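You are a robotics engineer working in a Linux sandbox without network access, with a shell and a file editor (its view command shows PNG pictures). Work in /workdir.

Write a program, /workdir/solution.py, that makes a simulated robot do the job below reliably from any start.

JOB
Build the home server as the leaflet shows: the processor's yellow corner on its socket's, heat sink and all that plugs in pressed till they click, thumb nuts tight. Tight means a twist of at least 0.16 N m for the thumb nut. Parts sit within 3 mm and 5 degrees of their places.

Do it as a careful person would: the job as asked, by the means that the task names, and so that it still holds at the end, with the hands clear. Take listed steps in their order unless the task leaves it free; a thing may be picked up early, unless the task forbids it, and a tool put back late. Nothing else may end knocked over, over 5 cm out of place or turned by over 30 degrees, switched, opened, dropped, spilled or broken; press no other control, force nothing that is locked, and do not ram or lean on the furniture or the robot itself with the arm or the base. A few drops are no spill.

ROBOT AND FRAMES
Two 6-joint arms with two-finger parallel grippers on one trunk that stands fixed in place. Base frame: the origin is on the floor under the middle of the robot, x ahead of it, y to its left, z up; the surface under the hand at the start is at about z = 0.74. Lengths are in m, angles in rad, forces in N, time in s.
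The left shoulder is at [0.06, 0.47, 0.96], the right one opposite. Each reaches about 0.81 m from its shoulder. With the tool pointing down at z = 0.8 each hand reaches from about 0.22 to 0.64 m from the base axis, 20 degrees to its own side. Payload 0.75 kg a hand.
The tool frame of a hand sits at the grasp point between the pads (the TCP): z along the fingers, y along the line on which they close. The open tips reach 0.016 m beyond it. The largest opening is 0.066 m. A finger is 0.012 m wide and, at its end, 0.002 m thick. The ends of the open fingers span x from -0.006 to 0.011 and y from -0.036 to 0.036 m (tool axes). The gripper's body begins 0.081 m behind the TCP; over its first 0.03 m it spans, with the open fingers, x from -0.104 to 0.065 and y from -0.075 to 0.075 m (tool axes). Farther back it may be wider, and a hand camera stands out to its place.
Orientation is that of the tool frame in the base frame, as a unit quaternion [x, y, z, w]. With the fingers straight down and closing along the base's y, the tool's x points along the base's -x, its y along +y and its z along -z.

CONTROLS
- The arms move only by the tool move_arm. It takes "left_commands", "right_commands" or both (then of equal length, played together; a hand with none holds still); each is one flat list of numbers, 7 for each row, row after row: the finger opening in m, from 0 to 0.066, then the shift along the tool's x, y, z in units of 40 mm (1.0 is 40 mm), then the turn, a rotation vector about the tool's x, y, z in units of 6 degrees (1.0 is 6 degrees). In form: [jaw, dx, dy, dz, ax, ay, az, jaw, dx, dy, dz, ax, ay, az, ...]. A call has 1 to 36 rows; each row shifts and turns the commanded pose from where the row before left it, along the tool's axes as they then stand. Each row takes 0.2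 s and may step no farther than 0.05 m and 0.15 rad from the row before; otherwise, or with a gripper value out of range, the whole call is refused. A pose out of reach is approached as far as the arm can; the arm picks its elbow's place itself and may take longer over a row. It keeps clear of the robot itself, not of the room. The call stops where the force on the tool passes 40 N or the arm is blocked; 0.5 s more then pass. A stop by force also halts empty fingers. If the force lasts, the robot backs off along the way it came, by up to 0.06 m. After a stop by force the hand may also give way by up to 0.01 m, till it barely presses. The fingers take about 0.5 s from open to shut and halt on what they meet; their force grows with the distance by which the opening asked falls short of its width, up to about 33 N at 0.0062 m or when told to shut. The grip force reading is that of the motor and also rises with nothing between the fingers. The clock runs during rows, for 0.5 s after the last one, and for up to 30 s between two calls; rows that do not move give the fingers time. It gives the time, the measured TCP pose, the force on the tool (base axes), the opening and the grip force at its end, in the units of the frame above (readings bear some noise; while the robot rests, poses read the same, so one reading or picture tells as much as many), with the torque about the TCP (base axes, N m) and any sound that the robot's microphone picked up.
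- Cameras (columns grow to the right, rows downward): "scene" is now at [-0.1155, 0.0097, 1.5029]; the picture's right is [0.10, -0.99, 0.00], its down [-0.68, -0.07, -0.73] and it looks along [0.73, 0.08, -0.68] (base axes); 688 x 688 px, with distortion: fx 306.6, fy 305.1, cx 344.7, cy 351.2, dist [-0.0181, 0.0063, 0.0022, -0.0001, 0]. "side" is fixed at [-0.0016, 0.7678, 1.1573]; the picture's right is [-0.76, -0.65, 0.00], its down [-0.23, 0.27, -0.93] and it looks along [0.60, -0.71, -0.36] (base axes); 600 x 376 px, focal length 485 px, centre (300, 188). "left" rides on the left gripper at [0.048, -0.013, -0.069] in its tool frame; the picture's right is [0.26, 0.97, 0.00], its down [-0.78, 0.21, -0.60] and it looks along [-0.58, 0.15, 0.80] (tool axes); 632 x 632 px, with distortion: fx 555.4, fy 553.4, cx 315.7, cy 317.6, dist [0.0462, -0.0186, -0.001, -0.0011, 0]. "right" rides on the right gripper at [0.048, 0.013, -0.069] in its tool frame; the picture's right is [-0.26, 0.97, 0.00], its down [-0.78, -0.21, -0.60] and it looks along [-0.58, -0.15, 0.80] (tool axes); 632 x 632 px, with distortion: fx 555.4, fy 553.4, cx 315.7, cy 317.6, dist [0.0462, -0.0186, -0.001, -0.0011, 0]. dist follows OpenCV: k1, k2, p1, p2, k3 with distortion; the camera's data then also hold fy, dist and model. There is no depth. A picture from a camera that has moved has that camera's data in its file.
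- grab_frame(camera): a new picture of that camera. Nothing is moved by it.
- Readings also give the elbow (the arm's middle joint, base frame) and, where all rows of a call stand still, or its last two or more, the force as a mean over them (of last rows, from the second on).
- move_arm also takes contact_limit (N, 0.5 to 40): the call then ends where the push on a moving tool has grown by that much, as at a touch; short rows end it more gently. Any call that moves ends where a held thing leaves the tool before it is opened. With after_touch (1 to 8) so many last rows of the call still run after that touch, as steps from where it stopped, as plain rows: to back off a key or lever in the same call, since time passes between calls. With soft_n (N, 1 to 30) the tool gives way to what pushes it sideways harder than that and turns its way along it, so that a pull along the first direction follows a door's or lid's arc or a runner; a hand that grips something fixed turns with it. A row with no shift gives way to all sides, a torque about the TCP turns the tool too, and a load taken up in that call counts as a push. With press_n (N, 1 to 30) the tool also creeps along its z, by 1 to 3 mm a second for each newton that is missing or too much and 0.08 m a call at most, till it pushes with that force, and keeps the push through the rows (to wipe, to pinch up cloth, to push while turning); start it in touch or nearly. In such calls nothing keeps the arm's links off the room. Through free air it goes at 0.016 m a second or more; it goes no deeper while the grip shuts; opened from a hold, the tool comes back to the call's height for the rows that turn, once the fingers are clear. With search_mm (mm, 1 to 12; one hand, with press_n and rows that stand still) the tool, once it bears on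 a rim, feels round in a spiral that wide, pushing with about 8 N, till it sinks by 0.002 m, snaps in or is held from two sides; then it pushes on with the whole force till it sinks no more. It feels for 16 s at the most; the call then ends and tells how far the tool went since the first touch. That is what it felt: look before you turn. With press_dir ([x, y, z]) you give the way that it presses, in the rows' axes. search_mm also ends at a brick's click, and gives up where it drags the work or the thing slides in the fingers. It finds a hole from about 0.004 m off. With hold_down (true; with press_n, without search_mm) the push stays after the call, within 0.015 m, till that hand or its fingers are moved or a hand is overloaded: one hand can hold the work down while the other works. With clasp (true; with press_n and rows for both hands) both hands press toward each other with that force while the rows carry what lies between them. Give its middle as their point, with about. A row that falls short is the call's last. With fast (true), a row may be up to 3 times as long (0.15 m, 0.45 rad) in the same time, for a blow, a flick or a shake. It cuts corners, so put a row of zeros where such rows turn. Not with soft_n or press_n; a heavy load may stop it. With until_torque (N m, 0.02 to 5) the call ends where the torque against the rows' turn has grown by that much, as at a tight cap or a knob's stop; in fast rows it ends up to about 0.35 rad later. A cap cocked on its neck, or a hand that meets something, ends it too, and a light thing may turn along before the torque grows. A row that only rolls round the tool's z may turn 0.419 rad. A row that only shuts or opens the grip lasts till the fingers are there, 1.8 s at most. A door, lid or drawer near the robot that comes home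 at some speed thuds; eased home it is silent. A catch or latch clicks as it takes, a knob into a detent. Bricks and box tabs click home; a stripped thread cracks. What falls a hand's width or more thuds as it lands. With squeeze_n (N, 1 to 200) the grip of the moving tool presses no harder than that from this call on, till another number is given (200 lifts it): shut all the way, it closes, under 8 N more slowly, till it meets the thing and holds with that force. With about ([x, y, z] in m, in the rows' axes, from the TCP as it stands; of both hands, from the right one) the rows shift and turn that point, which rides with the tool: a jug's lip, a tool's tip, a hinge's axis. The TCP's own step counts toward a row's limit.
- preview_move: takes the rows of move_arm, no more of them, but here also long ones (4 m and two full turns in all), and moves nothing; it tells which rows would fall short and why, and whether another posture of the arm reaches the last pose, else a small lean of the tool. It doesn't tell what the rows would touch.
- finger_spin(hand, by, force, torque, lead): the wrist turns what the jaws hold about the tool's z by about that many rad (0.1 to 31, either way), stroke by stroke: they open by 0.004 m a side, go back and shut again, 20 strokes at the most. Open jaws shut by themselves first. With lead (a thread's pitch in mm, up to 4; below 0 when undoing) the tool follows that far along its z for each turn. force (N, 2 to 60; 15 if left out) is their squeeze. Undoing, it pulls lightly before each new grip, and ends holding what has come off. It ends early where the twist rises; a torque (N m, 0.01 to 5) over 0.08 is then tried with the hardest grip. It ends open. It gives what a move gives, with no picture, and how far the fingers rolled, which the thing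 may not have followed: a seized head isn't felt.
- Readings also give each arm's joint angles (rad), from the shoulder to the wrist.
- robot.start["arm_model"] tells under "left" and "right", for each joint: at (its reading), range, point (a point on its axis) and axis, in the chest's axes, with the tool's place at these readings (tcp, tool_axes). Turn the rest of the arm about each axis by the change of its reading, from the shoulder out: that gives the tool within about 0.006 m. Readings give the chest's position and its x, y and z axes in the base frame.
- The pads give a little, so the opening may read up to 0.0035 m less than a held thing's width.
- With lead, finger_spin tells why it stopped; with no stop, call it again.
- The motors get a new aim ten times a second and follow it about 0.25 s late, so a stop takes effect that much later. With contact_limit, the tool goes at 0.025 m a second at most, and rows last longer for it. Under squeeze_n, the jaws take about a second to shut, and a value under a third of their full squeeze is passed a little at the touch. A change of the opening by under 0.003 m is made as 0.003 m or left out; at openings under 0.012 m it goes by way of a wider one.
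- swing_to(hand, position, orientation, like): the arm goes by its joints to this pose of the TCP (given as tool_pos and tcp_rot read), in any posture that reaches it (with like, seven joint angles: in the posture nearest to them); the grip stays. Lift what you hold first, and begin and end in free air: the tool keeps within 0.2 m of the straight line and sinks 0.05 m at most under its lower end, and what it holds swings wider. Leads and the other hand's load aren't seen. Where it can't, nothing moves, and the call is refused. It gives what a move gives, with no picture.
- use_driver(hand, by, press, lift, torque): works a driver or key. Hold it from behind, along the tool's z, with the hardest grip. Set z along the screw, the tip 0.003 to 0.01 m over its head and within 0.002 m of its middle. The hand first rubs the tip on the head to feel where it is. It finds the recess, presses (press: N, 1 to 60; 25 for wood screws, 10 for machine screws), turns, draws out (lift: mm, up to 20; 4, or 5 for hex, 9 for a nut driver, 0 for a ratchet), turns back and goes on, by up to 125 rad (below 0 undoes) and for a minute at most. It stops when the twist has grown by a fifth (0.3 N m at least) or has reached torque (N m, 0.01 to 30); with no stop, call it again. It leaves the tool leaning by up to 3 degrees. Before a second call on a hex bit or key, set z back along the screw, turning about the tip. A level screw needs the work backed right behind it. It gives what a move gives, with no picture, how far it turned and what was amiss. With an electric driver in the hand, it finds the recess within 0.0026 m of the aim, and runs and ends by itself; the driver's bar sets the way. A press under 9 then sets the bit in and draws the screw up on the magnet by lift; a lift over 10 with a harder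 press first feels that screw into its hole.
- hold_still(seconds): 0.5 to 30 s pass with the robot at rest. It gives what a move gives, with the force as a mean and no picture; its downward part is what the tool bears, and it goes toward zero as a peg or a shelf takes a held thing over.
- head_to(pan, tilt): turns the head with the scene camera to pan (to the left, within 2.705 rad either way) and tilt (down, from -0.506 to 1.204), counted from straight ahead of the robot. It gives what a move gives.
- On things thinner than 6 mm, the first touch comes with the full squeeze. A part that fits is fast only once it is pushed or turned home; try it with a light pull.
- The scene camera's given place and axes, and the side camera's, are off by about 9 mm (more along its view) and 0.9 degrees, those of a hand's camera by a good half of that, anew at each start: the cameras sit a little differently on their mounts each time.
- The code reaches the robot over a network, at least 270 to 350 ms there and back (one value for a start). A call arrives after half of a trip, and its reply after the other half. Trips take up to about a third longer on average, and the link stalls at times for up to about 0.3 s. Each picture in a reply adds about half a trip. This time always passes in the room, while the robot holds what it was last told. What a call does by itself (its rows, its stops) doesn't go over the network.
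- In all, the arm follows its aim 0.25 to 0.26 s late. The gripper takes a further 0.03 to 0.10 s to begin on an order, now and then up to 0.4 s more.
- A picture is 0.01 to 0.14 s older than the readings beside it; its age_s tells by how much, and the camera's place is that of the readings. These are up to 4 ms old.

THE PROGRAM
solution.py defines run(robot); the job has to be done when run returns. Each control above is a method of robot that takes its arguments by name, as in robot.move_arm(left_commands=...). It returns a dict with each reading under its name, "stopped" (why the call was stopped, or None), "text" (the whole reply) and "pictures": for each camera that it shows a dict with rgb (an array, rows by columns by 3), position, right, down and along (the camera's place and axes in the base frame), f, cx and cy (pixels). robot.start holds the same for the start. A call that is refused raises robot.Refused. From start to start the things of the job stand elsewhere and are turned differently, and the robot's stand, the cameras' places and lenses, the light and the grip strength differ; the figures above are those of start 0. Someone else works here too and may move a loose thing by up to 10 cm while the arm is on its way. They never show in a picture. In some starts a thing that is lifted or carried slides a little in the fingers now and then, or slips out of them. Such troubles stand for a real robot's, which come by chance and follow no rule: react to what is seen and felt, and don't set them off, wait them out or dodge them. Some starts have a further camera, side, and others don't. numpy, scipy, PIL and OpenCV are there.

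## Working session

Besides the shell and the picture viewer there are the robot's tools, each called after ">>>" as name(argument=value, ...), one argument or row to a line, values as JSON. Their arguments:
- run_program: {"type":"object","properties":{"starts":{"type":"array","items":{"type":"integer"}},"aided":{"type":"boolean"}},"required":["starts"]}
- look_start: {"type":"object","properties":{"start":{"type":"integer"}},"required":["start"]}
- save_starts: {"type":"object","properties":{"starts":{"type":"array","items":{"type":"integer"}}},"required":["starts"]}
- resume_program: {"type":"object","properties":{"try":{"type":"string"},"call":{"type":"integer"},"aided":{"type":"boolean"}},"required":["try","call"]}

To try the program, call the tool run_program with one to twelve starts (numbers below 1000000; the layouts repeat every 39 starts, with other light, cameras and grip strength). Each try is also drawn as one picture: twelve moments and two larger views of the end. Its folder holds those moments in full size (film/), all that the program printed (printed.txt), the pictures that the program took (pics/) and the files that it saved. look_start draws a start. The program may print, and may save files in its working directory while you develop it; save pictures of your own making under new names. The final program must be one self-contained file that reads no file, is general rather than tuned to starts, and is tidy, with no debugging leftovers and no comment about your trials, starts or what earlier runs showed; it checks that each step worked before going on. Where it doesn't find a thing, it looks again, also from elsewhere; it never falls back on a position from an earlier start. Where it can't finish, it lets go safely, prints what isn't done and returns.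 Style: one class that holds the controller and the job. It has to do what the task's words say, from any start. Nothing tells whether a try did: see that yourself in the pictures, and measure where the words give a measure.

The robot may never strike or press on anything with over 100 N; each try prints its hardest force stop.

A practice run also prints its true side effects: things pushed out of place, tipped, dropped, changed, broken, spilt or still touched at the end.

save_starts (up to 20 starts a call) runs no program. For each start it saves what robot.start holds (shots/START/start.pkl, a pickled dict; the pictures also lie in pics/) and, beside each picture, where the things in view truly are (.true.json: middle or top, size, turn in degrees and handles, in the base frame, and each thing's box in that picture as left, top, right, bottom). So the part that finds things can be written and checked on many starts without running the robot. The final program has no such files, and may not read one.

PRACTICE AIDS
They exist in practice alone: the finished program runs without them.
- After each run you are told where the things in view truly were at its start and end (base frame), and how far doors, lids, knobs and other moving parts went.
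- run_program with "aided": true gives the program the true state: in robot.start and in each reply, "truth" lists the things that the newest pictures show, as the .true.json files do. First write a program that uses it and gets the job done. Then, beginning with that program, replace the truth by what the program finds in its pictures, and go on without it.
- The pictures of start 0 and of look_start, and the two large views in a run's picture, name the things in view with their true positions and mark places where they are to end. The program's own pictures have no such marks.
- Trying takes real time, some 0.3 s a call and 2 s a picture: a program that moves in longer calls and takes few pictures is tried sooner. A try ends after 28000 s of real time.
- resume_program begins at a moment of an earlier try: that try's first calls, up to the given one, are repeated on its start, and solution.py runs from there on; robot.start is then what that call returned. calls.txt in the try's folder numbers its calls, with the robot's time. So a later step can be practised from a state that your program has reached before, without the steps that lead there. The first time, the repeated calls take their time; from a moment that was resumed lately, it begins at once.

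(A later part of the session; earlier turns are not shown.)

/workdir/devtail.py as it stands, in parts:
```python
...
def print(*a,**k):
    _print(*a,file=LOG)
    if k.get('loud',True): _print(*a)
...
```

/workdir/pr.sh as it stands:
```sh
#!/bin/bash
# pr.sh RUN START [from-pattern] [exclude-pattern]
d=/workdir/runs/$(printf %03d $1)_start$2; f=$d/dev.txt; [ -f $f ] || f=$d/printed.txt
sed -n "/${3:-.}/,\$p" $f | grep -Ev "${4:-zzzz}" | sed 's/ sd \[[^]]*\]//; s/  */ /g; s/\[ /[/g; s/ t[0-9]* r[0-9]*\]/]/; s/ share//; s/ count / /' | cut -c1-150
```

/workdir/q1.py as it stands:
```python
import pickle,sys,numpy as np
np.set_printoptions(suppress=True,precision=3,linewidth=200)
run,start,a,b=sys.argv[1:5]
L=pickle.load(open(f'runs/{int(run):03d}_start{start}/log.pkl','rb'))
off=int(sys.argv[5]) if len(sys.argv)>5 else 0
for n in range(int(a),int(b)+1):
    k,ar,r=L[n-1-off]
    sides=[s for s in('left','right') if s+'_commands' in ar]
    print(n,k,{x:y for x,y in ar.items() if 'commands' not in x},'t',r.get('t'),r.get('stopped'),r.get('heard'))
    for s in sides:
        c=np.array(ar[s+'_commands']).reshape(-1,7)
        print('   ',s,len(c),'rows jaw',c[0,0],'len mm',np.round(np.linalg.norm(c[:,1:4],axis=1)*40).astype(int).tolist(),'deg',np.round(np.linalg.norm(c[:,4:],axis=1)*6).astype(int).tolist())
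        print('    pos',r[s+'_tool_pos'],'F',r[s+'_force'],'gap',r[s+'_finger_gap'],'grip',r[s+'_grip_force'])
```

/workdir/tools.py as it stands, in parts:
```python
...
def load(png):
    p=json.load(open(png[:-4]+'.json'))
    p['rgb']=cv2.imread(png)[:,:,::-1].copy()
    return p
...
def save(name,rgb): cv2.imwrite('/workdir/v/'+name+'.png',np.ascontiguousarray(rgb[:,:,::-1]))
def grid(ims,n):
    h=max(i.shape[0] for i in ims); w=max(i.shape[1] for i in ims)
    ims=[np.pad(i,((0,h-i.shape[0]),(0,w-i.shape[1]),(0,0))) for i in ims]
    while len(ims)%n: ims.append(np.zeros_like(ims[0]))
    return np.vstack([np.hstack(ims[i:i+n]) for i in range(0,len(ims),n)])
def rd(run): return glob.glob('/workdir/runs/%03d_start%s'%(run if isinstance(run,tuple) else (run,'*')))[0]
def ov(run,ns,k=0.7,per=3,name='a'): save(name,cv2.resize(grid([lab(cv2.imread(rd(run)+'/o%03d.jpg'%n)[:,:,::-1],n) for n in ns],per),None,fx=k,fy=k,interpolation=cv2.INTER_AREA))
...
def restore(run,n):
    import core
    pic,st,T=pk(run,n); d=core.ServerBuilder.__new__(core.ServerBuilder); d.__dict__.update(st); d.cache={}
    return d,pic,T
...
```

```bash
cd /workdir && python3 - <<'E'
import pickle,numpy as np
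np.set_printoptions(suppress=True,precision=3,linewidth=200)
L=pickle.load(open('runs/039_start144/log.pkl','rb'))
for n in list(range(684,704,3))+list(range(729,754)):
    k,a,r=L[n-1]
    if 'right_commands' in a: print(n,np.array(r['right_joint angles']),r['right_tool_pos'])
print(L[747][2]['text'][:900])
st=pickle.load(open('runs/039_start144/c672.pkl','rb'))[0]
print(st['chain']['right']['limits'], st['chain']['right']['at'], st['value']['right joints'])
print(st['value']['chassis'])
E
```

```text
684 [ 0.99   0.646  0.     0.784  0.089  1.491 -0.086] [0.3573, 0.0153, 1.0121]
690 [ 0.997  0.682  0.     0.85   0.061  1.412 -0.068] [0.3626, 0.0186, 0.9714]
696 [ 0.995  0.522  0.     1.08   0.059  1.208 -0.058] [0.3587, 0.0109, 0.9919]
699 [ 0.995  0.564  0.     1.121  0.065  1.175 -0.061] [0.3575, 0.01, 0.9563]
702 [ 0.995  0.496  0.     1.176  0.063  1.117 -0.065] [0.357, 0.0076, 0.9778]
729 [ 0.988  0.824  0.     0.642  0.077  1.639 -0.045] [0.3586, 0.0112, 0.9526]
730 [ 0.988  0.824  0.     0.546  0.077  1.717 -0.04 ] [0.3585, 0.0104, 0.9806]
731 [ 0.988  0.824  0.     0.539  0.077  1.7   -0.04 ] [0.3612, 0.0143, 0.9837]
732 [ 0.988  0.822  0.     0.518  0.077  1.705 -0.042] [0.3621, 0.0156, 0.9907]
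733 [ 0.988  0.824  0.     0.518  0.077  1.707 -0.04 ] [0.3617, 0.015, 0.9894]
734 [ 0.988  0.84   0.     0.525  0.08   1.698 -0.042] [0.3619, 0.0166, 0.9781]
735 [ 0.99   0.777  0.     0.679  0.077  1.59  -0.04 ] [0.3595, 0.015, 0.9685]
737 [ 0.991  0.777  0.     0.688  0.08   1.583 -0.042] [0.3592, 0.0154, 0.9662]
738 [ 0.99   0.808  0.     0.534  0.084  1.705 -0.045] [0.3582, 0.0148, 0.9941]
740 [ 0.99   0.922  0.     0.356  0.07   1.874 -0.065] [0.3558, 0.0059, 0.9812]
741 [ 0.99   0.843  0.     0.531  0.065  1.763 -0.079] [0.3559, 0.0042, 0.974]
742 [ 0.99   0.661  0.     0.862  0.059  1.58  -0.084] [0.3457, -0.0132, 0.9746]
743 [ 0.99   0.447  0.     1.3    0.058  1.33  -0.096] [0.3204, -0.053, 0.9534]
744 [ 0.99   0.127  0.     1.932  0.047  0.983 -0.112] [0.2629, -0.1467, 0.9103]
747 [ 0.99  -0.183  0.     2.576  0.031  0.607 -0.129] [0.1869, -0.2704, 0.8483]
748 [ 0.99  -0.183  0.     2.576  0.031  0.607 -0.127] [0.1868, -0.2707, 0.8483]
749 [ 0.99  -0.183  0.     2.578  0.031  0.607 -0.127] [0.1867, -0.2708, 0.8482]
750 [ 0.99  -0.185  0.     2.578  0.031  0.607 -0.127] [0.1867, -0.2709, 0.8482]
751 [1.121 0.298 0.    1.644 0.14  1.075 0.185] [0.2334, -0.0543, 0.9231]
752 [1.199 0.754 0.    0.723 0.188 1.573 0.298] [0.2302, 0.0706, 0.9709]
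753 [1.204 0.979 0.    0.271 0.204 1.796 0.347] [0.2326, 0.0903, 0.9777]
t: 1605.0
left_tool_pos: [0.4369, 0.1211, 1.0386]
left_tcp_rot: [0.892, 0.422, -0.156, 0.042]
left_force: [-12.3, 8.4, -5.3]
left_moment: [0.01, -0.12, 0.14]
left_finger_gap: 0.0659
left_grip_force: 0.1
left_joint angles: [0.627, 0.67, 0.0, 0.667, 0.328, 1.868, -1.545]
left_elbow: [0.2492, 0.333, 1.1581]
right_tool_pos: [0.1868, -0.2707, 0.8483]
right_tcp_rot: [-0.518, 0.852, 0.039, 0.06]
right_force: [3.8, 6.5, -3.2]
right_moment: [-0.13, 0.12, 0.02]
right_finger_gap: 0.0135
right_grip_force: 33.3
right_joint angles: [0.99, -0.183, 0.0, 2.576, 0.031, 0.607, -0.127]
right_elbow: [0.062, -0.467, 1.266]
right hand out of reach, approached as far as the arm can: row 1 (row 1: the arm would meet the robot's body; short by 0.011 m and 0.0 rad)
right joints allow a turn about the tool's z of: [0.0, -2.793]
chest position: [0.0, -0.0, 0.9599]
chest axes: [[1.0, 0.0, 0.0], [0.0, 1.0, 0.0], [0.0,
[[-2.984  2.984]
 [-1.745  1.152]
 [ 0.48   3.037]
 [-2.     2.   ]
 [ 0.3    2.129]
 [-2.984  2.984]] [0.887 0.189 1.424 0.    0.    0.   ] [ 0.011  0.008 -0.002 -0.066  0.005  0.017]
[[ 0.018  1.     0.     0.449]
 [-1.     0.018  0.001 -0.093]
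 [ 0.001 -0.     1.     0.741]
 [ 0.     0.     0.     1.   ]]
```

```bash
cd /workdir && python3 -c "
from tools import *
ov((39,144),[127,128,129,130,131,132,133,134,135],0.62)"
```

```text
(no output)
```

View /workdir/v/a.png

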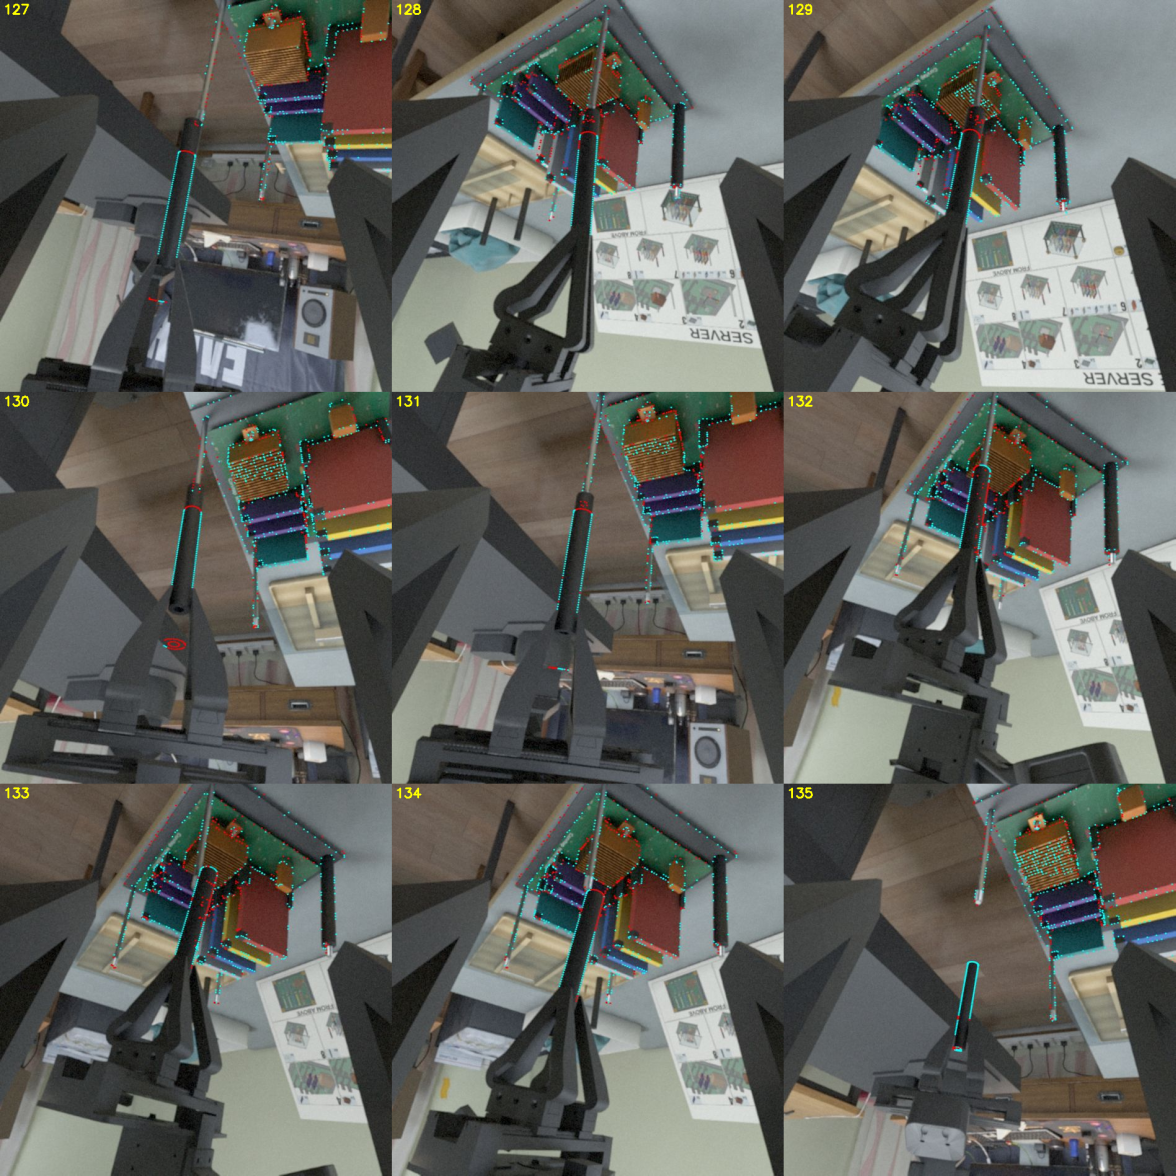

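```bash
cd /workdir && python3 q1.py 39 142 496 503 | cut -c1-260; python3 q1.py 39 142 911 916 | cut -c1-260; ./pr.sh 39 142 "^\[49[0-9]" "haul| chassis 0" | head -30
```

```text
496 move_arm {} t 1106.7 None None
    right 3 rows jaw 0.026000000000000002 len mm [2, 0, 0] deg [1, 0, 0]
    pos [0.5208, -0.1689, 0.8826] F [-3.1, -3.3, -0.5] gap 0.0257 grip 0.1
497 move_arm {} t 1108.4 None None
    right 4 rows jaw 0.026000000000000002 len mm [11, 11, 11, 0] deg [0, 0, 0, 0]
    pos [0.5414, -0.1755, 0.8624] F [-8.3, -7.1, 3.4] gap 0.0257 grip 0.0
498 move_arm {} t 1109.9 None None
    right 3 rows jaw 0.026000000000000002 len mm [2, 0, 0] deg [1, 0, 0]
    pos [0.5444, -0.1748, 0.862] F [-6.3, -5.3, 3.3] gap 0.0257 grip 0.1
499 move_arm {} t 1111.2 None None
    right 1 rows jaw 0.0 len mm [0] deg [0]
    pos [0.5447, -0.175, 0.8621] F [-9.3, -8.2, 3.0] gap 0.0137 grip 32.7
500 move_arm {} t 1114.0 stopped in row 7 (right hand): the held thing left the tool; the commanded pose is now the measured one None
    right 7 rows jaw 0.0 len mm [7, 7, 7, 7, 8, 8, 0] deg [0, 0, 0, 0, 0, 0, 0]
    pos [0.5449, -0.176, 0.8918] F [-3.0, -2.0, -0.9] gap 0.0 grip 25.6
501 move_arm {} t 1115.3 None None
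    left 2 rows jaw 0.0149 len mm [2, 0] deg [0, 0]
    pos [0.3602, 0.358, 1.0597] F [-0.6, -0.9, 0.8] gap 0.0148 grip 0.0
502 move_arm {} t 1116.5 None None
    right 2 rows jaw 0.0 len mm [0, 0] deg [0, 0]
    pos [0.545, -0.1759, 0.8919] F [-2.2, -1.6, 0.2] gap 0.0 grip 26.1
503 move_arm {} t 1117.8 None None
    right 1 rows jaw 0.012 len mm [0] deg [0]
    pos [0.545, -0.1759, 0.8919] F [-2.3, -3.7, -0.7] gap 0.0121 grip 0.1
911 move_arm {'until_torque': 0.15} t 2202.0 None None
    left 34 rows jaw 0.0 len mm [0, 0, 0, 0, 0, 0, 0, 0, 0, 0, 0, 0, 0, 0, 0, 0, 0, 0, 0, 0, 0, 0, 0, 0, 0, 0, 0, 0, 0, 0, 0, 0, 0, 0] deg [0, 10, 10, 10, 10, 10, 10, 10, 10, 10, 10, 10, 10, 10, 10, 10, 10, 10, 10, 10, 10, 10, 10, 10, 10, 10, 10, 10, 10, 10, 1
    pos [0.4421, 0.1136, 0.8917] F [-5.4, 5.4, -0.6] gap 0.0238 grip 32.4
912 move_arm {} t 2206.1 None None
    left 15 rows jaw 0.037 len mm [0, 0, 0, 0, 0, 0, 0, 0, 0, 0, 0, 0, 0, 0, 0] deg [0, 23, 23, 23, 23, 23, 23, 23, 23, 23, 23, 23, 23, 23, 23]
    pos [0.4429, 0.1126, 0.8917] F [-0.3, 0.0, -1.5] gap 0.0367 grip 0.0
913 move_arm {} t 2207.6 None None
    left 3 rows jaw 0.037 len mm [0, 0, 0] deg [1, 0, 0]
    pos [0.4431, 0.114, 0.8928] F [-8.4, 8.7, -1.6] gap 0.0367 grip 0.0
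914 move_arm {'until_torque': 0.15} t 2217.7 stopped in row 34 (left hand): the held thing left the tool; the commanded pose is now the measured one None
    left 34 rows jaw 0.0 len mm [0, 0, 0, 0, 0, 0, 0, 0, 0, 0, 0, 0, 0, 0, 0, 0, 0, 0, 0, 0, 0, 0, 0, 0, 0, 0, 0, 0, 0, 0, 0, 0, 0, 0] deg [0, 10, 10, 10, 10, 10, 10, 10, 10, 10, 10, 10, 10, 10, 10, 10, 10, 10, 10, 10, 10, 10, 10, 10, 10, 10, 10, 10, 10, 10, 1
    pos [0.454, 0.1141, 0.8953] F [7.6, -5.9, 1.0] gap 0.0 grip 26.2
915 move_arm {} t 2219.6 None None
    left 1 rows jaw 0.037 len mm [0] deg [0]
    pos [0.4549, 0.1134, 0.8952] F [7.2, -6.2, 1.9] gap 0.0371 grip 0.0
916 grab_frame {'camera': 'right'} t None None None
[490] pic 98 right chassis 0.69 249 move [-0.1 0.2 0.4 0.0 0.0 -0.0]
[490] pic 98 right red drive 0.91 154 move [-0.8 0.7 -1.0 0.4 -0.6 -1.4]
[490] SITS red drive True [-0.8 0.7 -1.0 0.4 -0.6 -1.4]
[490] MARK install far left spacer tube
[491] GRIP right far left spacer tube merit 1.32 [-0.1 -0.2 110.9] tilt 48
[493] pic 99 right cover tray 0.78 80 move [-0.2 0.2 0.2 0.1 -0.1 0.4]
[493] pic 99 right far left spacer tube 0.88 71 move [-0.0 -0.2 0.1 0.0 -0.0 0.0]
[496] settle 3 [24.5 -3.7 -8.1 0.4 -1.8 -0.0] -> [0.1 -0.7 1.1 0.1 0.1 -0.2]
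[498] settle 1 [2.5 0.6 -0.6 0.3 -0.1 0.1] -> [-0.7 -0.2 -0.4 -0.7 0.1 -0.1]
 !call 500 move_arm stopped in row 7 (right hand): the held thing left the tool; the commanded pose is now the measured one
Trouble: the far left spacer tube has slipped out of the fingers
[500] REGROUP far left spacer tube
[500] MARK regroup
[506] pic 100 scene chassis 0.63 421 move [-1.4 -1.0 1.9 -0.0 0.0 0.0]
[508] pic 101 left chassis 0.74 385 move [0.2 -0.0 0.2 0.0 0.0 -0.0]
[511] pic 102 right cover tray 0.83 76 move [-0.3 0.5 1.3 0.2 0.1 -0.3]
[511] pic 102 right far left spacer tube 0.78 95 move [2.9 -2.3 4.8 0.2 0.2 -2.9]
[511] MARK install far left spacer tube
[511] GRIP right far left spacer tube merit 1.33 [-0.1 -0.2 110.9] tilt 48
[513] pic 103 right cover tray 0.89 76 move [-0.4 -0.6 -0.2 -0.0 -0.0 0.4]
[513] pic 103 right far left spacer tube 0.92 64 move [-1.1 -0.7 -4.0 -0.7 -0.2 1.9]
[516] settle 3 [22.9 -5.6 -24.7 -0.5 0.5 1.9] -> [0.1 -0.5 0.2 -0.3 0.1 0.1]
[518] settle 1 [1.3 -1.0 0.4 0.1 -0.1 0.3] -> [-0.0 -0.2 0.4 0.3 -0.1 -0.0]
[523] pic 104 left chassis 0.67 237 move [1.9 1.2 1.7 0.1 -0.2 0.0]
[524] pic 105 left chassis 0.66 234 move [-0.0 0.0 0.1 0.0 -0.0 0.0]
[524] pic 105 left far left spacer tube 0.77 79 move [-1.7 2.2 -1.9 0.2 0.3 0.1]
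[524] pic 105 left far left spacer tube 0.83 85 move [-0.9 6.2 -0.6 0.6 0.2 -0.0]
[524] settle 0 [-0.5 -0.6 -2.0 0.7 -0.4 0.4] -> [-0.5 -0.6 -2.0 0.7 -0.4 0.4]
[526] pic 106 left chassis 0.69 287 move [-1.1 -1.2 -1.2 -0.1 0.1 -0.0]
[526] pic 106 left far left spacer tube 0.91 66 move [0.7 3.7 0.6 0.5 -0.1 0.1]
```

```bash
cd /workdir && python3 q1.py 39 123 799 803 | cut -c1-260; python3 q1.py 39 123 697 698 | cut -c1-260;  python3 q1.py 39 123 1117 1118 | cut -c1-260; python3 q1.py 39 150 906 907 | cut -c1-260; cat q9.py; python3 q9.py runs/039_* runs/038_* | cut -c1-250
```

```text
799 move_arm {} t 1810.7 None None
    right 3 rows jaw 0.037 len mm [10, 0, 0] deg [1, 0, 0]
    pos [0.468, -0.1101, 0.892] F [8.0, 7.2, -2.9] gap 0.0375 grip 0.0
800 move_arm {} t 1812.2 None None
    right 3 rows jaw 0.037 len mm [2, 0, 0] deg [0, 0, 0]
    pos [0.4675, -0.1103, 0.893] F [6.9, 5.9, -4.2] gap 0.0375 grip 0.1
801 move_arm {} t 1813.4 None None
    right 1 rows jaw 0.037 len mm [10] deg [1]
    pos [0.4686, -0.111, 0.8935] F [4.8, 4.2, 0.1] gap 0.0375 grip 0.0
802 move_arm {'until_torque': 0.15} t 1817.6 stopped in row 8 (right hand): the held thing left the tool; the commanded pose is now the measured one None
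    right 34 rows jaw 0.0 len mm [0, 0, 0, 0, 0, 0, 0, 0, 0, 0, 0, 0, 0, 0, 0, 0, 0, 0, 0, 0, 0, 0, 0, 0, 0, 0, 0, 0, 0, 0, 0, 0, 0, 0] deg [0, 10, 10, 10, 10, 10, 10, 10, 10, 10, 10, 10, 10, 10, 10, 10, 10, 10, 10, 10, 10, 10, 10, 10, 10, 10, 10, 10, 10, 10, 
    pos [0.4793, -0.1234, 0.8944] F [-6.2, -5.2, -2.4] gap 0.0 grip 22.8
803 move_arm {} t 1819.3 None None
    right 1 rows jaw 0.037 len mm [0] deg [0]
    pos [0.4791, -0.1231, 0.8945] F [1.2, 1.5, 0.5] gap 0.0369 grip 0.1
697 move_arm {} t 1548.2 None None
    left 3 rows jaw 0.0 len mm [6, 6, 6] deg [1, 1, 1]
    pos [0.4979, 0.0932, 0.8059] F [11.2, 11.4, 7.9] gap 0.0135 grip 32.8
    right 3 rows jaw 0.0 len mm [6, 6, 6] deg [1, 1, 1]
    pos [0.4625, -0.1084, 0.8046] F [-8.2, 14.4, 0.9] gap 0.0135 grip 32.7
698 move_arm {} t 1549.8 stopped in row 2 (right hand): the arm was blocked; the commanded pose is now the measured one None
    left 2 rows jaw 0.0 len mm [6, 6] deg [1, 1]
    pos [0.4933, 0.0911, 0.8057] F [-4.4, 0.5, 2.0] gap 0.0132 grip 33.2
    right 2 rows jaw 0.0 len mm [7, 7] deg [1, 1]
    pos [0.4663, -0.1124, 0.8043] F [-2.5, -2.1, -0.8] gap 0.0135 grip 33.4
1117 move_arm {} t 2616.1 None None
    left 5 rows jaw 0.0 len mm [6, 6, 6, 6, 6] deg [0, 0, 0, 0, 0]
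    pos [0.5117, 0.0434, 0.799] F [0.2, 9.6, -0.7] gap 0.0135 grip 32.6
    right 5 rows jaw 0.0 len mm [6, 6, 6, 6, 6] deg [0, 0, 0, 0, 0]
    pos [0.4496, -0.1632, 0.802] F [5.9, 20.5, -6.8] gap 0.0138 grip 33.3
1118 move_arm {} t 2617.8 stopped in row 3 (right hand): the arm was blocked; the commanded pose is now the measured one None
    left 3 rows jaw 0.0 len mm [7, 7, 7] deg [1, 1, 1]
    pos [0.507, 0.0392, 0.7991] F [1.7, -0.5, -1.2] gap 0.0132 grip 32.7
    right 3 rows jaw 0.0 len mm [6, 6, 6] deg [1, 1, 1]
    pos [0.4526, -0.1699, 0.8025] F [-1.1, -0.4, 0.8] gap 0.0138 grip 32.9
906 move_arm {} t 2139.3 None None
    left 5 rows jaw 0.0 len mm [5, 5, 5, 5, 5] deg [0, 0, 0, 0, 0]
    pos [0.4643, 0.0556, 0.8047] F [-2.8, 13.9, 1.0] gap 0.0106 grip 31.2
    right 5 rows jaw 0.0 len mm [6, 6, 6, 6, 6] deg [0, 0, 0, 0, 0]
    pos [0.4225, -0.143, 0.7924] F [4.1, 22.5, -7.2] gap 0.0136 grip 31.2
907 move_arm {} t 2141.3 stopped in row 5 (right hand): the arm was blocked; the commanded pose is now the measured one None
    left 5 rows jaw 0.0 len mm [5, 5, 5, 5, 5] deg [0, 0, 0, 0, 0]
    pos [0.4626, 0.0382, 0.8049] F [10.1, -8.7, -1.4] gap 0.0103 grip 30.9
    right 5 rows jaw 0.0 len mm [6, 6, 6, 6, 6] deg [0, 0, 0, 0, 0]
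    pos [0.427, -0.1609, 0.7927] F [-2.9, -3.6, 1.8] gap 0.0134 grip 30.5
import sys,glob,pickle,re,numpy as np
from core import *
np.set_printoptions(suppress=True,precision=1,linewidth=200)
for d in sys.argv[1:]:
    grips={};cur=None;out=[]
    for f in sorted(glob.glob('runs/'+d+'/p[0-9]*.pkl')):
        pic,st,T=pickle.load(open(f,'rb'))
        h=[(s,n) for s,n in st['held'].items() if n]
        if h:
            s,n=h[0]
            if cur is None or cur[0]!=(s,n): cur=[(s,n),st['value'][n],None,0]; out.append(cur)
            cur[3]+=1
            if cur[3]<=5: cur[2]=st['value'][n]
        else: cur=None
    txt=[]
    for (s,n),a,b,k in out:
        p=inv(a)[:3,3]+inv(a)[:3,:3]@PINCH
        dlt=(carry(b,p)-carry(a,p))*1e3; r=rotvec(b[:3,:3]@a[:3,:3].T)/DEG
        txt.append('%s %+.1f,%+.1f,%+.0f'%(''.join(w[:2] for w in n.split()),dlt[0],dlt[2],r[1]))
    print(d,' | '.join(txt))
runs/039_start123 
runs/039_start130 
runs/039_start132 
runs/039_start135 
runs/039_start142 
runs/039_start144 
runs/039_start150 
runs/039_start153 
runs/038_start127 
runs/038_start129 
runs/038_start145 
```

```bash
cd /workdir && python3 q9.py 039_start{123,130,132,135,142,144,150,153} 038_start{127,129,145} | cut -c1-520; grep -l "left the tool" runs/*/printed.txt | tr '\n' ' '; grep -h "slipped out" runs/*/printed.txt | sort | uniq -c
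```

```text
039_start123 pr +0.8,-0.4,+0 | hesi +0.2,+0.4,-0 | fimemo +0.3,+0.2,+0 | sememo +0.4,-0.1,+0 | coca -1.0,+0.2,-0 | neca +1.1,+0.4,-0 | bost -0.5,+1.1,+0 | grdr -0.2,+0.2,+0 | bldr -0.3,+0.3,+0 | yedr +0.5,+0.1,+0 | redr +1.2,-0.0,+0 | falesptu -0.7,+2.0,+0 | nelesptu +1.3,+2.6,+0 | farisptu +1.4,-0.1,-1 | nerisptu +0.1,+1.7,+1 | clco -0.0,+0.7,+0 | farithnu +0.0,+0.0,+0 | farithnu +0.8,+0.5,+0 | nerithnu +0.0,+0.0,+0 | nerithnu +0.7,+0.2,-0 | nelethnu -0.2,+0.4,-0 | falethnu -0.4,+0.5,+0
039_start130 pr +1.0,+0.4,-1 | hesi -0.9,+0.2,-0 | fimemo -0.3,+0.2,-0 | sememo -0.4,-0.2,+0 | coca -0.3,-0.2,+0 | neca -0.0,+0.3,+0 | bost +0.2,+0.5,-2 | grdr +2.3,+4.9,-0 | bldr +1.0,+0.2,+0 | yedr -0.0,+0.9,-0 | redr +0.3,+3.0,+0 | falesptu -0.7,+0.3,-0 | nelesptu -2.5,-3.3,-3 | farisptu -0.0,+0.2,-0 | nerisptu -0.5,-1.0,+1 | clco -1.3,-0.0,-0 | farithnu +0.0,+0.0,+0 | farithnu +2.8,+0.8,+2 | nerithnu +0.0,+0.0,+0 | nerithnu +0.4,+0.6,+0 | nelethnu -0.3,+0.0,-0 | falethnu -0.2,+0.6,+0
039_start132 pr +0.4,+0.0,-0 | hesi +0.1,+0.2,-0 | fimemo +0.4,-0.1,-0 | sememo +0.6,-0.2,+0 | coca -0.5,+0.3,-0 | neca +0.5,+0.4,+0 | bost -1.9,+3.0,+3 | grdr -0.7,+0.1,+0 | bldr +0.2,-0.1,+0 | yedr +0.1,+0.2,-0 | redr +0.1,+0.1,-0 | falesptu -0.2,+0.5,+1 | falesptu -0.7,+5.7,+3 | nelesptu +1.2,+0.2,-3 | farisptu +0.4,+0.3,+1 | nerisptu +0.4,+0.3,+0 | clco -0.5,+0.3,+0
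039_start135 pr -0.5,+0.2,-0 | pr +0.8,+0.2,-0 | pr +3.6,+0.4,-11 | hesi +0.6,+0.2,-0 | fimemo -0.1,+0.2,+0 | sememo +0.4,+0.2,+0 | coca -0.3,+0.4,+0 | neca -0.2,+0.0,-0 | bost -0.9,+0.8,-1 | grdr -1.0,+0.7,+0 | bldr -0.3,+0.1,+0 | yedr +0.4,+0.5,+0 | redr +0.8,+0.9,+0 | falesptu -0.6,+1.1,+0 | nelesptu -0.5,-0.5,-0 | farisptu +0.5,+0.3,+1 | nerisptu -0.3,+0.0,-0 | clco -2.8,+0.8,+0
039_start142 pr -0.4,+3.8,+2 | hesi +1.6,+6.7,-2 | fimemo -0.3,-0.1,+0 | sememo +0.2,+1.8,+0 | coca +1.5,+3.0,-1 | neca +0.2,-0.4,-0 | bost -0.4,+0.2,-1 | grdr -0.0,-0.1,+0 | bldr +0.4,+0.1,-0 | yedr +0.2,+0.5,+0 | redr +0.4,+5.6,+0 | falesptu -1.5,+2.2,-1 | nelesptu +0.0,+1.6,+0 | farisptu -0.1,+0.4,-1 | nerisptu -0.4,+0.5,-1 | clco -0.2,+0.3,-0 | farithnu +0.0,+0.0,+0 | farithnu -0.4,+0.9,+1 | nerithnu +0.0,+0.0,+0 | nerithnu +0.5,+0.1,+0 | nelethnu +0.3,-0.1,+0 | falethnu -0.0,+0.2,+1
039_start144 pr +0.7,-0.0,+0 | hesi -0.5,+0.0,-0 | fimemo +0.5,+0.1,-0 | sememo +0.1,-0.1,+0 | coca -0.1,+0.0,-0 | neca -0.6,+0.6,+0 | bost +1.6,+2.0,-1 | grdr +0.9,-0.1,+0 | bldr +0.1,+0.4,-0 | yedr +0.4,+0.3,+0 | redr +0.4,+0.7,-0 | falesptu +0.8,+0.4,+0 | nelesptu -6.5,-13.9,+7
039_start150 pr +0.7,-0.2,-0 | hesi -0.2,+0.4,-0 | fimemo +0.6,-0.1,-0 | sememo -0.1,+0.0,+0 | coca -0.5,-0.4,-0 | neca -0.4,-0.3,+0 | bost -0.5,-0.2,-0 | grdr +0.3,-0.1,+0 | bldr +0.3,+0.1,+0 | yedr -0.1,+0.4,+0 | redr +0.7,+0.2,-0 | falesptu +0.2,-1.4,+0 | nelesptu -0.1,+0.4,-0 | farisptu -0.8,+0.3,-1 | nerisptu -1.2,+0.3,-2 | clco -0.8,+0.2,+1 | farithnu +0.0,+0.0,+0 | farithnu -1.2,+0.6,-0 | nerithnu +0.0,+0.0,+0 | nerithnu -0.8,-0.2,-1 | nelethnu +0.5,-0.1,+0 | falethnu +0.5,+0.6,+1
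039_start153 pr +0.6,-0.6,-0 | hesi -0.3,+0.4,-0 | fimemo +0.2,+0.3,+0 | sememo -0.2,+0.4,-0 | coca -0.1,+0.1,+1 | neca -0.6,-0.0,-0 | bost -3.1,+4.6,+2
038_start127 pr +0.6,-0.6,-0 | hesi +0.3,-0.2,+0 | fimemo -0.3,-0.4,+0 | sememo -0.0,-0.5,-0 | coca -0.5,-0.5,-1 | neca -0.2,-0.8,+0 | bost -1.8,+0.6,-1 | grdr +0.4,-0.7,+0 | bldr +0.3,+0.1,+0 | yedr +0.5,-0.3,-0 | redr -1.0,-0.5,-0 | falesptu -1.0,+1.4,-1 | nelesptu +0.2,+2.3,+0 | farisptu +0.7,+0.5,+1 | nerisptu +1.0,+1.0,-0 | clco -1.0,+0.4,-1 | farithnu +0.0,+0.0,+0 | farithnu +0.7,-0.1,+0 | nerithnu +0.0,+0.0,+0 | nerithnu +1.0,+0.5,-0 | nelethnu +0.1,+0.1,+0 | falethnu -0.7,-0.1,+0
038_start129 pr -0.2,-0.1,-0 | pr +0.5,+0.0,-1 | hesi +0.8,+0.2,-0 | fimemo +0.2,+0.4,-0 | sememo -0.5,+0.2,+0 | coca -0.6,+0.1,-0 | neca +0.2,-0.0,+0 | bost -0.8,+0.9,-0 | grdr -0.4,+0.0,+0 | bldr -0.3,+0.3,-0 | yedr +0.6,-0.0,+0 | redr +0.6,-1.7,-0 | clco +0.0,+0.0,+0 | falesptu -0.3,+1.9,-0 | nelesptu -0.5,+0.8,-0 | farisptu +0.1,+0.4,-1 | nerisptu -0.5,+0.9,-1 | clco -0.2,+0.5,-0 | farithnu +0.0,+0.0,+0 | farithnu -0.1,+0.7,+1
038_start145 pr +0.3,+1.5,-0 | pr -0.2,-0.8,-1 | hesi -0.1,-0.4,+0 | fimemo +0.3,-0.4,+0 | sememo +0.5,-0.0,+0 | coca +0.3,-0.3,+0 | neca +0.3,-0.4,+0 | bost +0.7,-0.4,-1 | grdr +1.9,+5.8,-1 | bldr +0.1,+0.4,+0 | yedr -0.3,+2.2,-0 | redr +0.7,+0.4,-0 | clco +0.0,+0.0,+0 | falesptu +0.7,-0.0,+1 | nelesptu +0.7,+0.1,-0 | farisptu -0.2,+0.1,-0 | nerisptu +5.1,+5.9,-4 | clco -0.2,+1.7,+0 | farithnu +0.0,+0.0,+0 | farithnu +0.3,-0.4,-0 | nerithnu +0.0,+0.0,+0 | nerithnu +0.3,-0.8,+0 | nelethnu -0.1,-0.3,+0 | falethnu +0
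runs/023_start35/printed.txt runs/024_start35/printed.txt runs/025_start35/printed.txt runs/028_start21/printed.txt runs/030_start21/printed.txt runs/031_start21/printed.txt runs/032_start27/printed.txt runs/032_start6/printed.txt runs/035_start6/printed.txt runs/039_start123/printed.txt runs/039_start142/printed.txt       1 Trouble: the far left spacer tube has slipped out of the fingers
```

```bash
cd /workdir && ./pr.sh 39 153 "MARK install boot" "haul| chassis 0" | head -75
```

```text
[344] MARK install boot stick
[344] GRIP left boot stick merit 1.26 [0.0 3.0 40.0] tilt 0
[346] pic 72 left parts tray 0.45 35 move [0.1 -0.5 -0.3 -0.1 -0.0 -0.0]
[346] pic 72 left boot stick 0.46 32 move [-0.1 -0.1 0.0 -0.1 0.0 -0.1]
[346] pic 72 left boot stick 0.46 32 move [-0.3 -0.2 -0.3 -0.4 0.2 -1.7]
[347] settle 1 [-1.8 -4.9 -30.3 -0.3 0.4 -0.7] -> [0.3 0.9 -0.9 0.9 -0.4 -0.2]
[351] settle 3 [3.1 1.2 1.3 0.1 -0.3 0.4] -> [0.6 0.9 -0.1 -0.5 0.6 -0.1]
[355] pic 73 right chassis 0.70 314 move [0.1 -0.1 0.1 -0.0 -0.1 -0.1]
[357] pic 74 left chassis 0.66 92 move [0.3 0.7 -0.7 -0.1 0.1 -0.0]
[357] pic 74 left boot stick 0.69 9 move [0.1 1.0 -0.5 -0.6 0.7 -0.0]
[357] pic 74 left boot stick 0.82 12 move [-0.5 2.2 -4.7 -1.6 -0.0 -0.7]
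[361] settle 4 [-2.8 -1.1 -5.4 0.0 -1.9 0.4] -> [-0.4 0.6 -0.4 -0.1 0.2 0.3]
[362] pic 75 left chassis 0.60 86 move [-0.4 -0.2 -0.4 -0.1 0.1 -0.0]
[362] pic 75 left boot stick 0.96 14 move [-0.2 0.6 -1.0 1.4 0.1 0.0]
[362] pic 75 left boot stick 0.96 14 move [-0.4 1.1 -2.3 1.1 0.1 0.1]
[367] settle 5 [0.2 0.6 -2.7 -0.2 1.6 0.3] -> [0.8 -0.7 1.4 0.4 0.3 -0.1]
[368] bear [0. 0. 0.] F [10.8 -10.1 -4. ] [2.9 2.8 6.3 1.4 -1.4 0.0] gap 6.6
[369] bear [-0. -0. -4.] F [-10.4 8.8 1.6] [-0.9 -1.3 2.3 -0.4 0.3 0.1] gap 6.6
[370] bear [-0. -0. -10.] F [-7.9 6.2 11.1] [0.1 -0.1 1.2 -0.3 0.2 0.1] gap 6.6
[371] bear [-0. -0. -18.] F [-7.4 6.1 17.7] [0.1 -0.1 1.1 -0.7 0.3 0.1] gap 6.6
[372] bear [-0. -0. -25.] F [-2.4 1.7 24.6] [0.1 0.0 1.1 -0.6 0.3 0.1] gap 6.6
[373] bear [3. 0. -25.] F [4.1 -3.7 24.9] [0.5 0.6 1.0 -0.7 0.2 0.0] gap 6.6
[374] bear [-0. -0. -31.] F [-4. 2.9 28.2] [0.4 0.6 1.0 -0.8 0.1 0.1] gap 6.6
[378] pic 76 right chassis 0.70 305 move [-0.1 -0.5 0.1 -0.0 -0.0 0.0]
[378] pic 76 right boot stick 0.07 5 move [-0.3 -0.3 1.1 0.1 -0.0 -0.0]
[378] pic 76 right boot stick 0.26 15 move [0.8 0.1 -13.5 -1.7 9.6 2.8]
[378] SITS boot stick False [-0.0 0.0 2.2 0.0 0.0 0.0]
Trouble: the boot stick has not clicked
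[378] REGROUP boot stick
[378] MARK regroup
[384] pic 77 scene chassis 0.74 584 move [-0.8 -0.2 1.1 -0.0 -0.0 0.2]
[386] pic 78 left chassis 0.71 407 move [0.3 0.5 0.3 -0.0 -0.0 0.0]
[388] pic 79 left chassis 0.68 365 move [-0.2 0.0 -0.2 -0.1 0.0 -0.0]
[388] pic 79 left boot stick 0.27 19 move [1.6 1.0 -1.0 -0.4 -0.6 -1.7]
[388] pic 79 left boot stick 0.40 23 move [3.4 15.5 -0.9 -0.5 -1.2 -8.0]
[388] pic 79 left boot stick 0.01 0 move [-2.8 -2.8 -4.0 -1.3 -1.0 -1.9]
[388] pic 79 left boot stick 0.35 9 move [1.1 0.9 -7.8 -0.6 1.8 -5.2]
[388] pic 79 left boot stick 0.00 0 move [-1.4 2.0 -1.5 -0.3 1.0 0.1]
[388] pic 79 left boot stick 0.00 0 move [1.0 -0.3 2.1 -0.2 -0.2 -0.3]
[388] HUNT 79 boot stick False 
[388] MARK install boot stick
[389] GRIP left boot stick merit 1.20 [-0.0 -3.8 41.5] tilt 24
[391] pic 80 left chassis 0.76 178 move [0.0 -0.9 0.2 -0.1 -0.1 -0.0]
[391] pic 80 left boot stick 0.08 5 move [0.1 -1.1 1.5 -0.6 -0.2 -0.3]
[391] pic 80 left boot stick 0.36 20 move [8.2 -4.4 -1.0 -0.3 0.7 -1.7]
[392] settle 1 [10.4 -0.2 -27.7 0.1 -0.0 0.2] -> [0.5 -0.8 0.5 0.5 0.4 0.1]
[394] settle 1 [3.3 -2.4 3.2 -0.2 -0.3 -0.1] -> [-1.1 -0.7 -0.1 -0.2 0.3 -0.1]
Trouble: the fingers missed the boot stick
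[396] REGROUP boot stick
[396] MARK regroup
[402] pic 81 scene chassis 0.75 593 move [0.1 0.2 0.2 -0.0 -0.0 0.1]
[404] pic 82 left chassis 0.71 416 move [0.5 0.8 0.4 0.0 -0.0 0.0]
[406] pic 83 left chassis 0.65 370 move [-0.4 -0.2 -0.3 -0.1 0.0 -0.1]
[406] pic 83 left boot stick 0.39 22 move [0.3 0.7 -0.2 -0.6 -0.0 -0.4]
[406] pic 83 left boot stick 0.36 21 move [0.8 2.1 -1.4 0.2 -0.7 -0.9]
[406] pic 83 left boot stick 0.52 10 move [1.3 -2.1 1.8 -1.7 -0.7 -6.2]
[406] pic 83 left boot stick 0.05 0 move [-0.3 -0.2 -4.9 -1.5 0.2 -5.6]
[406] pic 83 left boot stick 0.70 19 move [-2.2 2.3 -0.7 0.2 1.2 5.8]
[406] pic 83 left boot stick 0.67 19 move [2.4 -2.9 -2.7 -1.0 -0.6 5.5]
[406] HUNT 83 boot stick True [-87.3 -41.7 1.2 -2.3 -5.8 -174.1]
[406] MARK install boot stick
[407] GRIP left boot stick merit -2.18 [0.0 3.0 40.0] tilt 0
[409] pic 84 left chassis 0.62 261 move [0.6 -0.9 0.2 -0.0 -0.1 -0.2]
[409] pic 84 left boot stick 0.63 21 move [-2.0 0.3 -3.7 0.9 1.0 1.9]
[413] settle 4 [0.2 -2.1 -31.0 -0.8 1.1 1.8] -> [0.1 -1.0 1.4 -0.1 -0.3 0.1]
 !call 415 move_arm stopped in row 4 (left hand): the force on the tool passed its limit at 40 N (the readings are from after the stop); the commanded
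 !call 417 move_arm stopped in row 4 (left hand): the force on the tool passed its limit at 43 N (the readings are from after the stop); the commanded
 !call 419 move_arm stopped in row 3 (left hand): the force on the tool passed its limit at 40 N (the readings are from after the stop); the commanded
[419] settle 5 [-2.8 -0.7 -17.5 0.3 0.1 0.1] -> [-3.2 -0.2 -17.5 0.5 0.8 0.2]
Trouble: the fingers do not get round the boot stick
[419] REGROUP boot stick
[419] MARK regroup
[425] pic 85 scene chassis 0.74 587 move [-0.3 0.3 0.4 -0.0 -0.0 0.2]
[427] pic 86 left chassis 0.71 419 move [-0.4 1.3 0.4 0.0 -0.0 0.2]
[429] pic 87 left chassis 0.78 413 move [-0.1 -0.1 0.0 -0.0 -0.0 -0.0]
```

```bash
cd /workdir && python3 -c "
from tools import *
import core
ims=[]
for n in (72,74,75):
    ims.append(cv2.resize(cv2.imread(rd((39,153))+'/o%03d.jpg'%n)[200:620,110:530,::-1],None,fx=1.1,fy=1.1))
for n in (73,76,79):
    d,p,T=restore((39,153),n)
    ims.append(cv2.resize(cv2.imread(rd((39,153))+'/o%03d.jpg'%n)[:,:,::-1],(462,462)))
save('a',grid(ims,3))"
```

```text
(no output)
```

View /workdir/v/a.png

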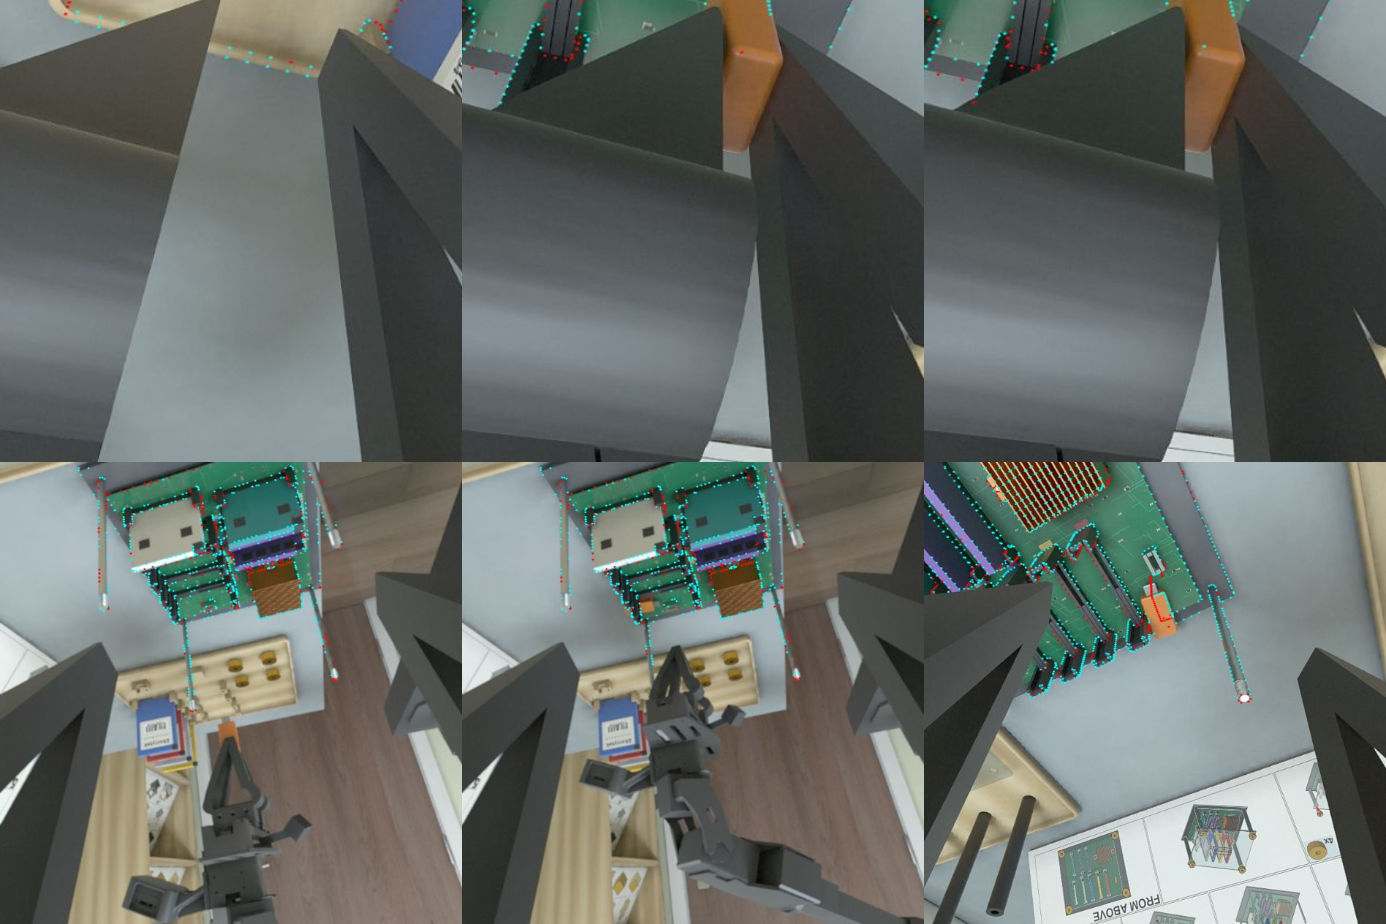

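```bash
cd /workdir && ./pr.sh 39 135 "MARK install blue" "haul| chassis 0| settle" | head -64
```

```text
[410] MARK install blue drive
[410] GRIP left blue drive merit 0.91 [0.0 2.3 99.3] tilt 8
[412] pic 96 left parts tray 0.64 123 move [-0.1 0.6 -0.3 0.0 -0.0 0.0]
[412] pic 96 left blue drive 0.53 47 move [0.2 0.3 -0.4 -0.1 -0.1 -0.0]
[412] pic 96 left blue drive 0.54 48 move [0.3 -0.2 -0.5 -0.5 -0.2 -0.0]
[419] pic 97 right chassis 0.74 262 move [-0.0 -0.1 0.2 0.0 -0.0 0.0]
[421] pic 98 left chassis 0.78 213 move [-0.2 0.5 0.2 0.0 0.0 0.0]
[422] pic 99 right chassis 0.74 253 move [-0.1 -0.2 0.2 -0.0 -0.0 0.0]
[422] pic 99 right blue drive 0.81 98 move [-0.1 0.0 -0.1 -0.2 0.0 -0.3]
[422] pic 99 right blue drive 0.81 97 move [-0.1 -0.0 -0.2 -0.2 -0.1 -0.3]
[424] pic 100 left chassis 0.77 230 move [-0.0 0.2 0.4 0.0 0.0 0.0]
[425] pic 101 right chassis 0.74 251 move [-0.1 -0.2 0.2 0.0 -0.0 0.0]
[425] pic 101 right blue drive 0.82 103 move [0.1 -0.2 -0.1 -0.0 -0.0 -0.0]
[425] pic 101 right blue drive 0.80 99 move [0.2 -0.2 -0.1 -0.1 -0.1 0.1]
[431] bear [0. 0. 0.] F [10.2 -9.7 0.4] [-0.3 -0.5 28.2 0.2 -0.2 -0.1] gap 6.1
[432] bear [-0. -0. -4.] F [7.1 -7.7 0.4] [-0.6 -0.5 27.7 0.1 -0.3 -0.0] gap 6.1
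[433] bear [2. 0. -4.] F [11.3 -12. -0.4] [-1.4 -2.4 23.3 -0.3 -0.3 -0.4] gap 6.1
[434] bear [-0. -0. -3.] F [3.7 -4. 5.5] [-1.4 -2.1 3.9 -0.6 0.1 -0.1] gap 6.1
[435] bear [-0. -0. -10.] F [-1.5 1.3 13.7] [-1.6 -1.7 1.2 -0.6 0.1 -0.1] gap 6.1
 !heard 436 snap
[436] bear [-0. -0. -18.] F [0.7 -1.6 23.8] [-0.6 0.1 0.3 -0.2 -0.2 -0.1] gap 6.1
[437] bear [-0. -0. -23.] F [5.8 -6.7 29.6] [-0.8 0.1 0.3 -0.2 -0.2 -0.1] gap 6.1
 !heard 440 pop
[441] pic 102 right chassis 0.75 256 move [-0.2 -0.0 0.2 0.0 -0.0 0.0]
[441] pic 102 right blue drive 0.88 132 move [-1.2 -0.6 0.6 -0.4 0.7 0.3]
[441] SITS blue drive True [-1.1 -0.6 0.6 -0.4 0.7 0.3]
Trouble: the blue drive has not clicked
[441] REGROUP blue drive
[441] MARK regroup
 !heard 442 snap
[447] pic 103 scene chassis 0.73 524 move [-0.2 -0.2 1.0 0.0 -0.0 0.1]
[449] pic 104 left chassis 0.73 412 move [0.4 0.5 0.5 0.0 -0.0 0.1]
[451] pic 105 left chassis 0.68 384 move [-0.1 0.2 -0.1 -0.0 0.0 -0.0]
[451] pic 105 left blue drive 0.71 127 move [-0.0 -0.4 0.0 -0.1 -0.0 -0.5]
[451] MARK install blue drive
[452] GRIP left blue drive merit 0.89 [0.0 2.3 99.3] tilt 8
[454] pic 106 left chassis 0.76 309 move [-0.3 -0.7 0.0 -0.1 0.0 0.0]
[454] pic 106 left blue drive 0.77 79 move [0.0 0.3 -0.0 -0.0 -0.0 0.2]
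[462] bear [-0. -0. -10.] F [9.1 -9.2 6.3] [-0.4 -0.0 0.6 -0.1 0.1 0.2] gap 6.1
[463] bear [-0. -0. -18.] F [2.6 -3. 9.9] [-0.4 -0.1 0.7 -0.2 -0.0 0.2] gap 6.1
[464] bear [-0. -0. -25.] F [3.5 -4. 14.5] [-0.5 -0.2 0.6 -0.2 -0.1 0.1] gap 6.1
[465] bear [3. 0. -25.] F [-2.4 0.7 12.7] [0.0 -0.4 0.5 -0.3 -0.5 -0.1] gap 6.1
[466] bear [-0. -0. -31.] F [9.5 -8.6 19.8] [-0.6 0.2 0.5 0.1 -0.2 -0.1] gap 6.1
 !heard 468 pop
[470] pic 107 right chassis 0.72 240 move [-0.1 -0.7 0.3 -0.0 -0.0 -0.0]
[470] pic 107 right blue drive 0.93 146 move [-0.9 -0.4 -0.5 -0.4 0.4 0.5]
[470] SITS blue drive True [-0.8 -0.3 0.0 -0.4 0.4 0.5]
Trouble: the blue drive has not clicked
[470] REGROUP blue drive
[470] MARK regroup
[476] pic 108 scene chassis 0.73 523 move [0.1 -0.1 0.3 -0.0 -0.0 -0.0]
[478] pic 109 left chassis 0.73 431 move [0.4 0.6 0.3 0.0 -0.0 -0.0]
[480] pic 110 left chassis 0.66 372 move [-0.4 0.1 -0.2 -0.0 0.0 0.1]
[480] pic 110 left blue drive 0.79 142 move [0.8 -0.1 0.4 0.2 -0.3 -0.6]
[480] MARK install blue drive
[481] GRIP left blue drive merit 0.88 [0.0 2.3 99.3] tilt 8
[483] pic 111 left chassis 0.79 316 move [-0.5 -0.7 -0.3 -0.1 0.1 -0.0]
[483] pic 111 left blue drive 0.73 88 move [0.1 -0.0 0.2 0.1 -0.0 0.1]
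 !heard 488 snap
[489] bear [-0. -0. -10.] F [11.6 -11.9 4.5] [-0.3 0.5 0.7 0.4 -0.2 0.2] gap 6.1
[490] bear [-0. -0. -18.] F [15.2 -14.6 9.5] [-0.2 0.6 0.4 0.5 -0.5 0.1] gap 6.1
[491] bear [-0. -0. -25.] F [9. -9.5 14.4] [-0.3 0.5 0.4 0.5 -0.5 -0.2] gap 6.1
[492] bear [3. 0. -25.] F [0.7 -1.6 12.1] [0.6 0.7 0.3 0.6 -1.0 -0.2] gap 6.1
[493] bear [-0. -0. -31.] F [-11.9 10.2 28.4] [-0.4 0.2 0.3 0.1 -0.4 -0.2] gap 6.1
```

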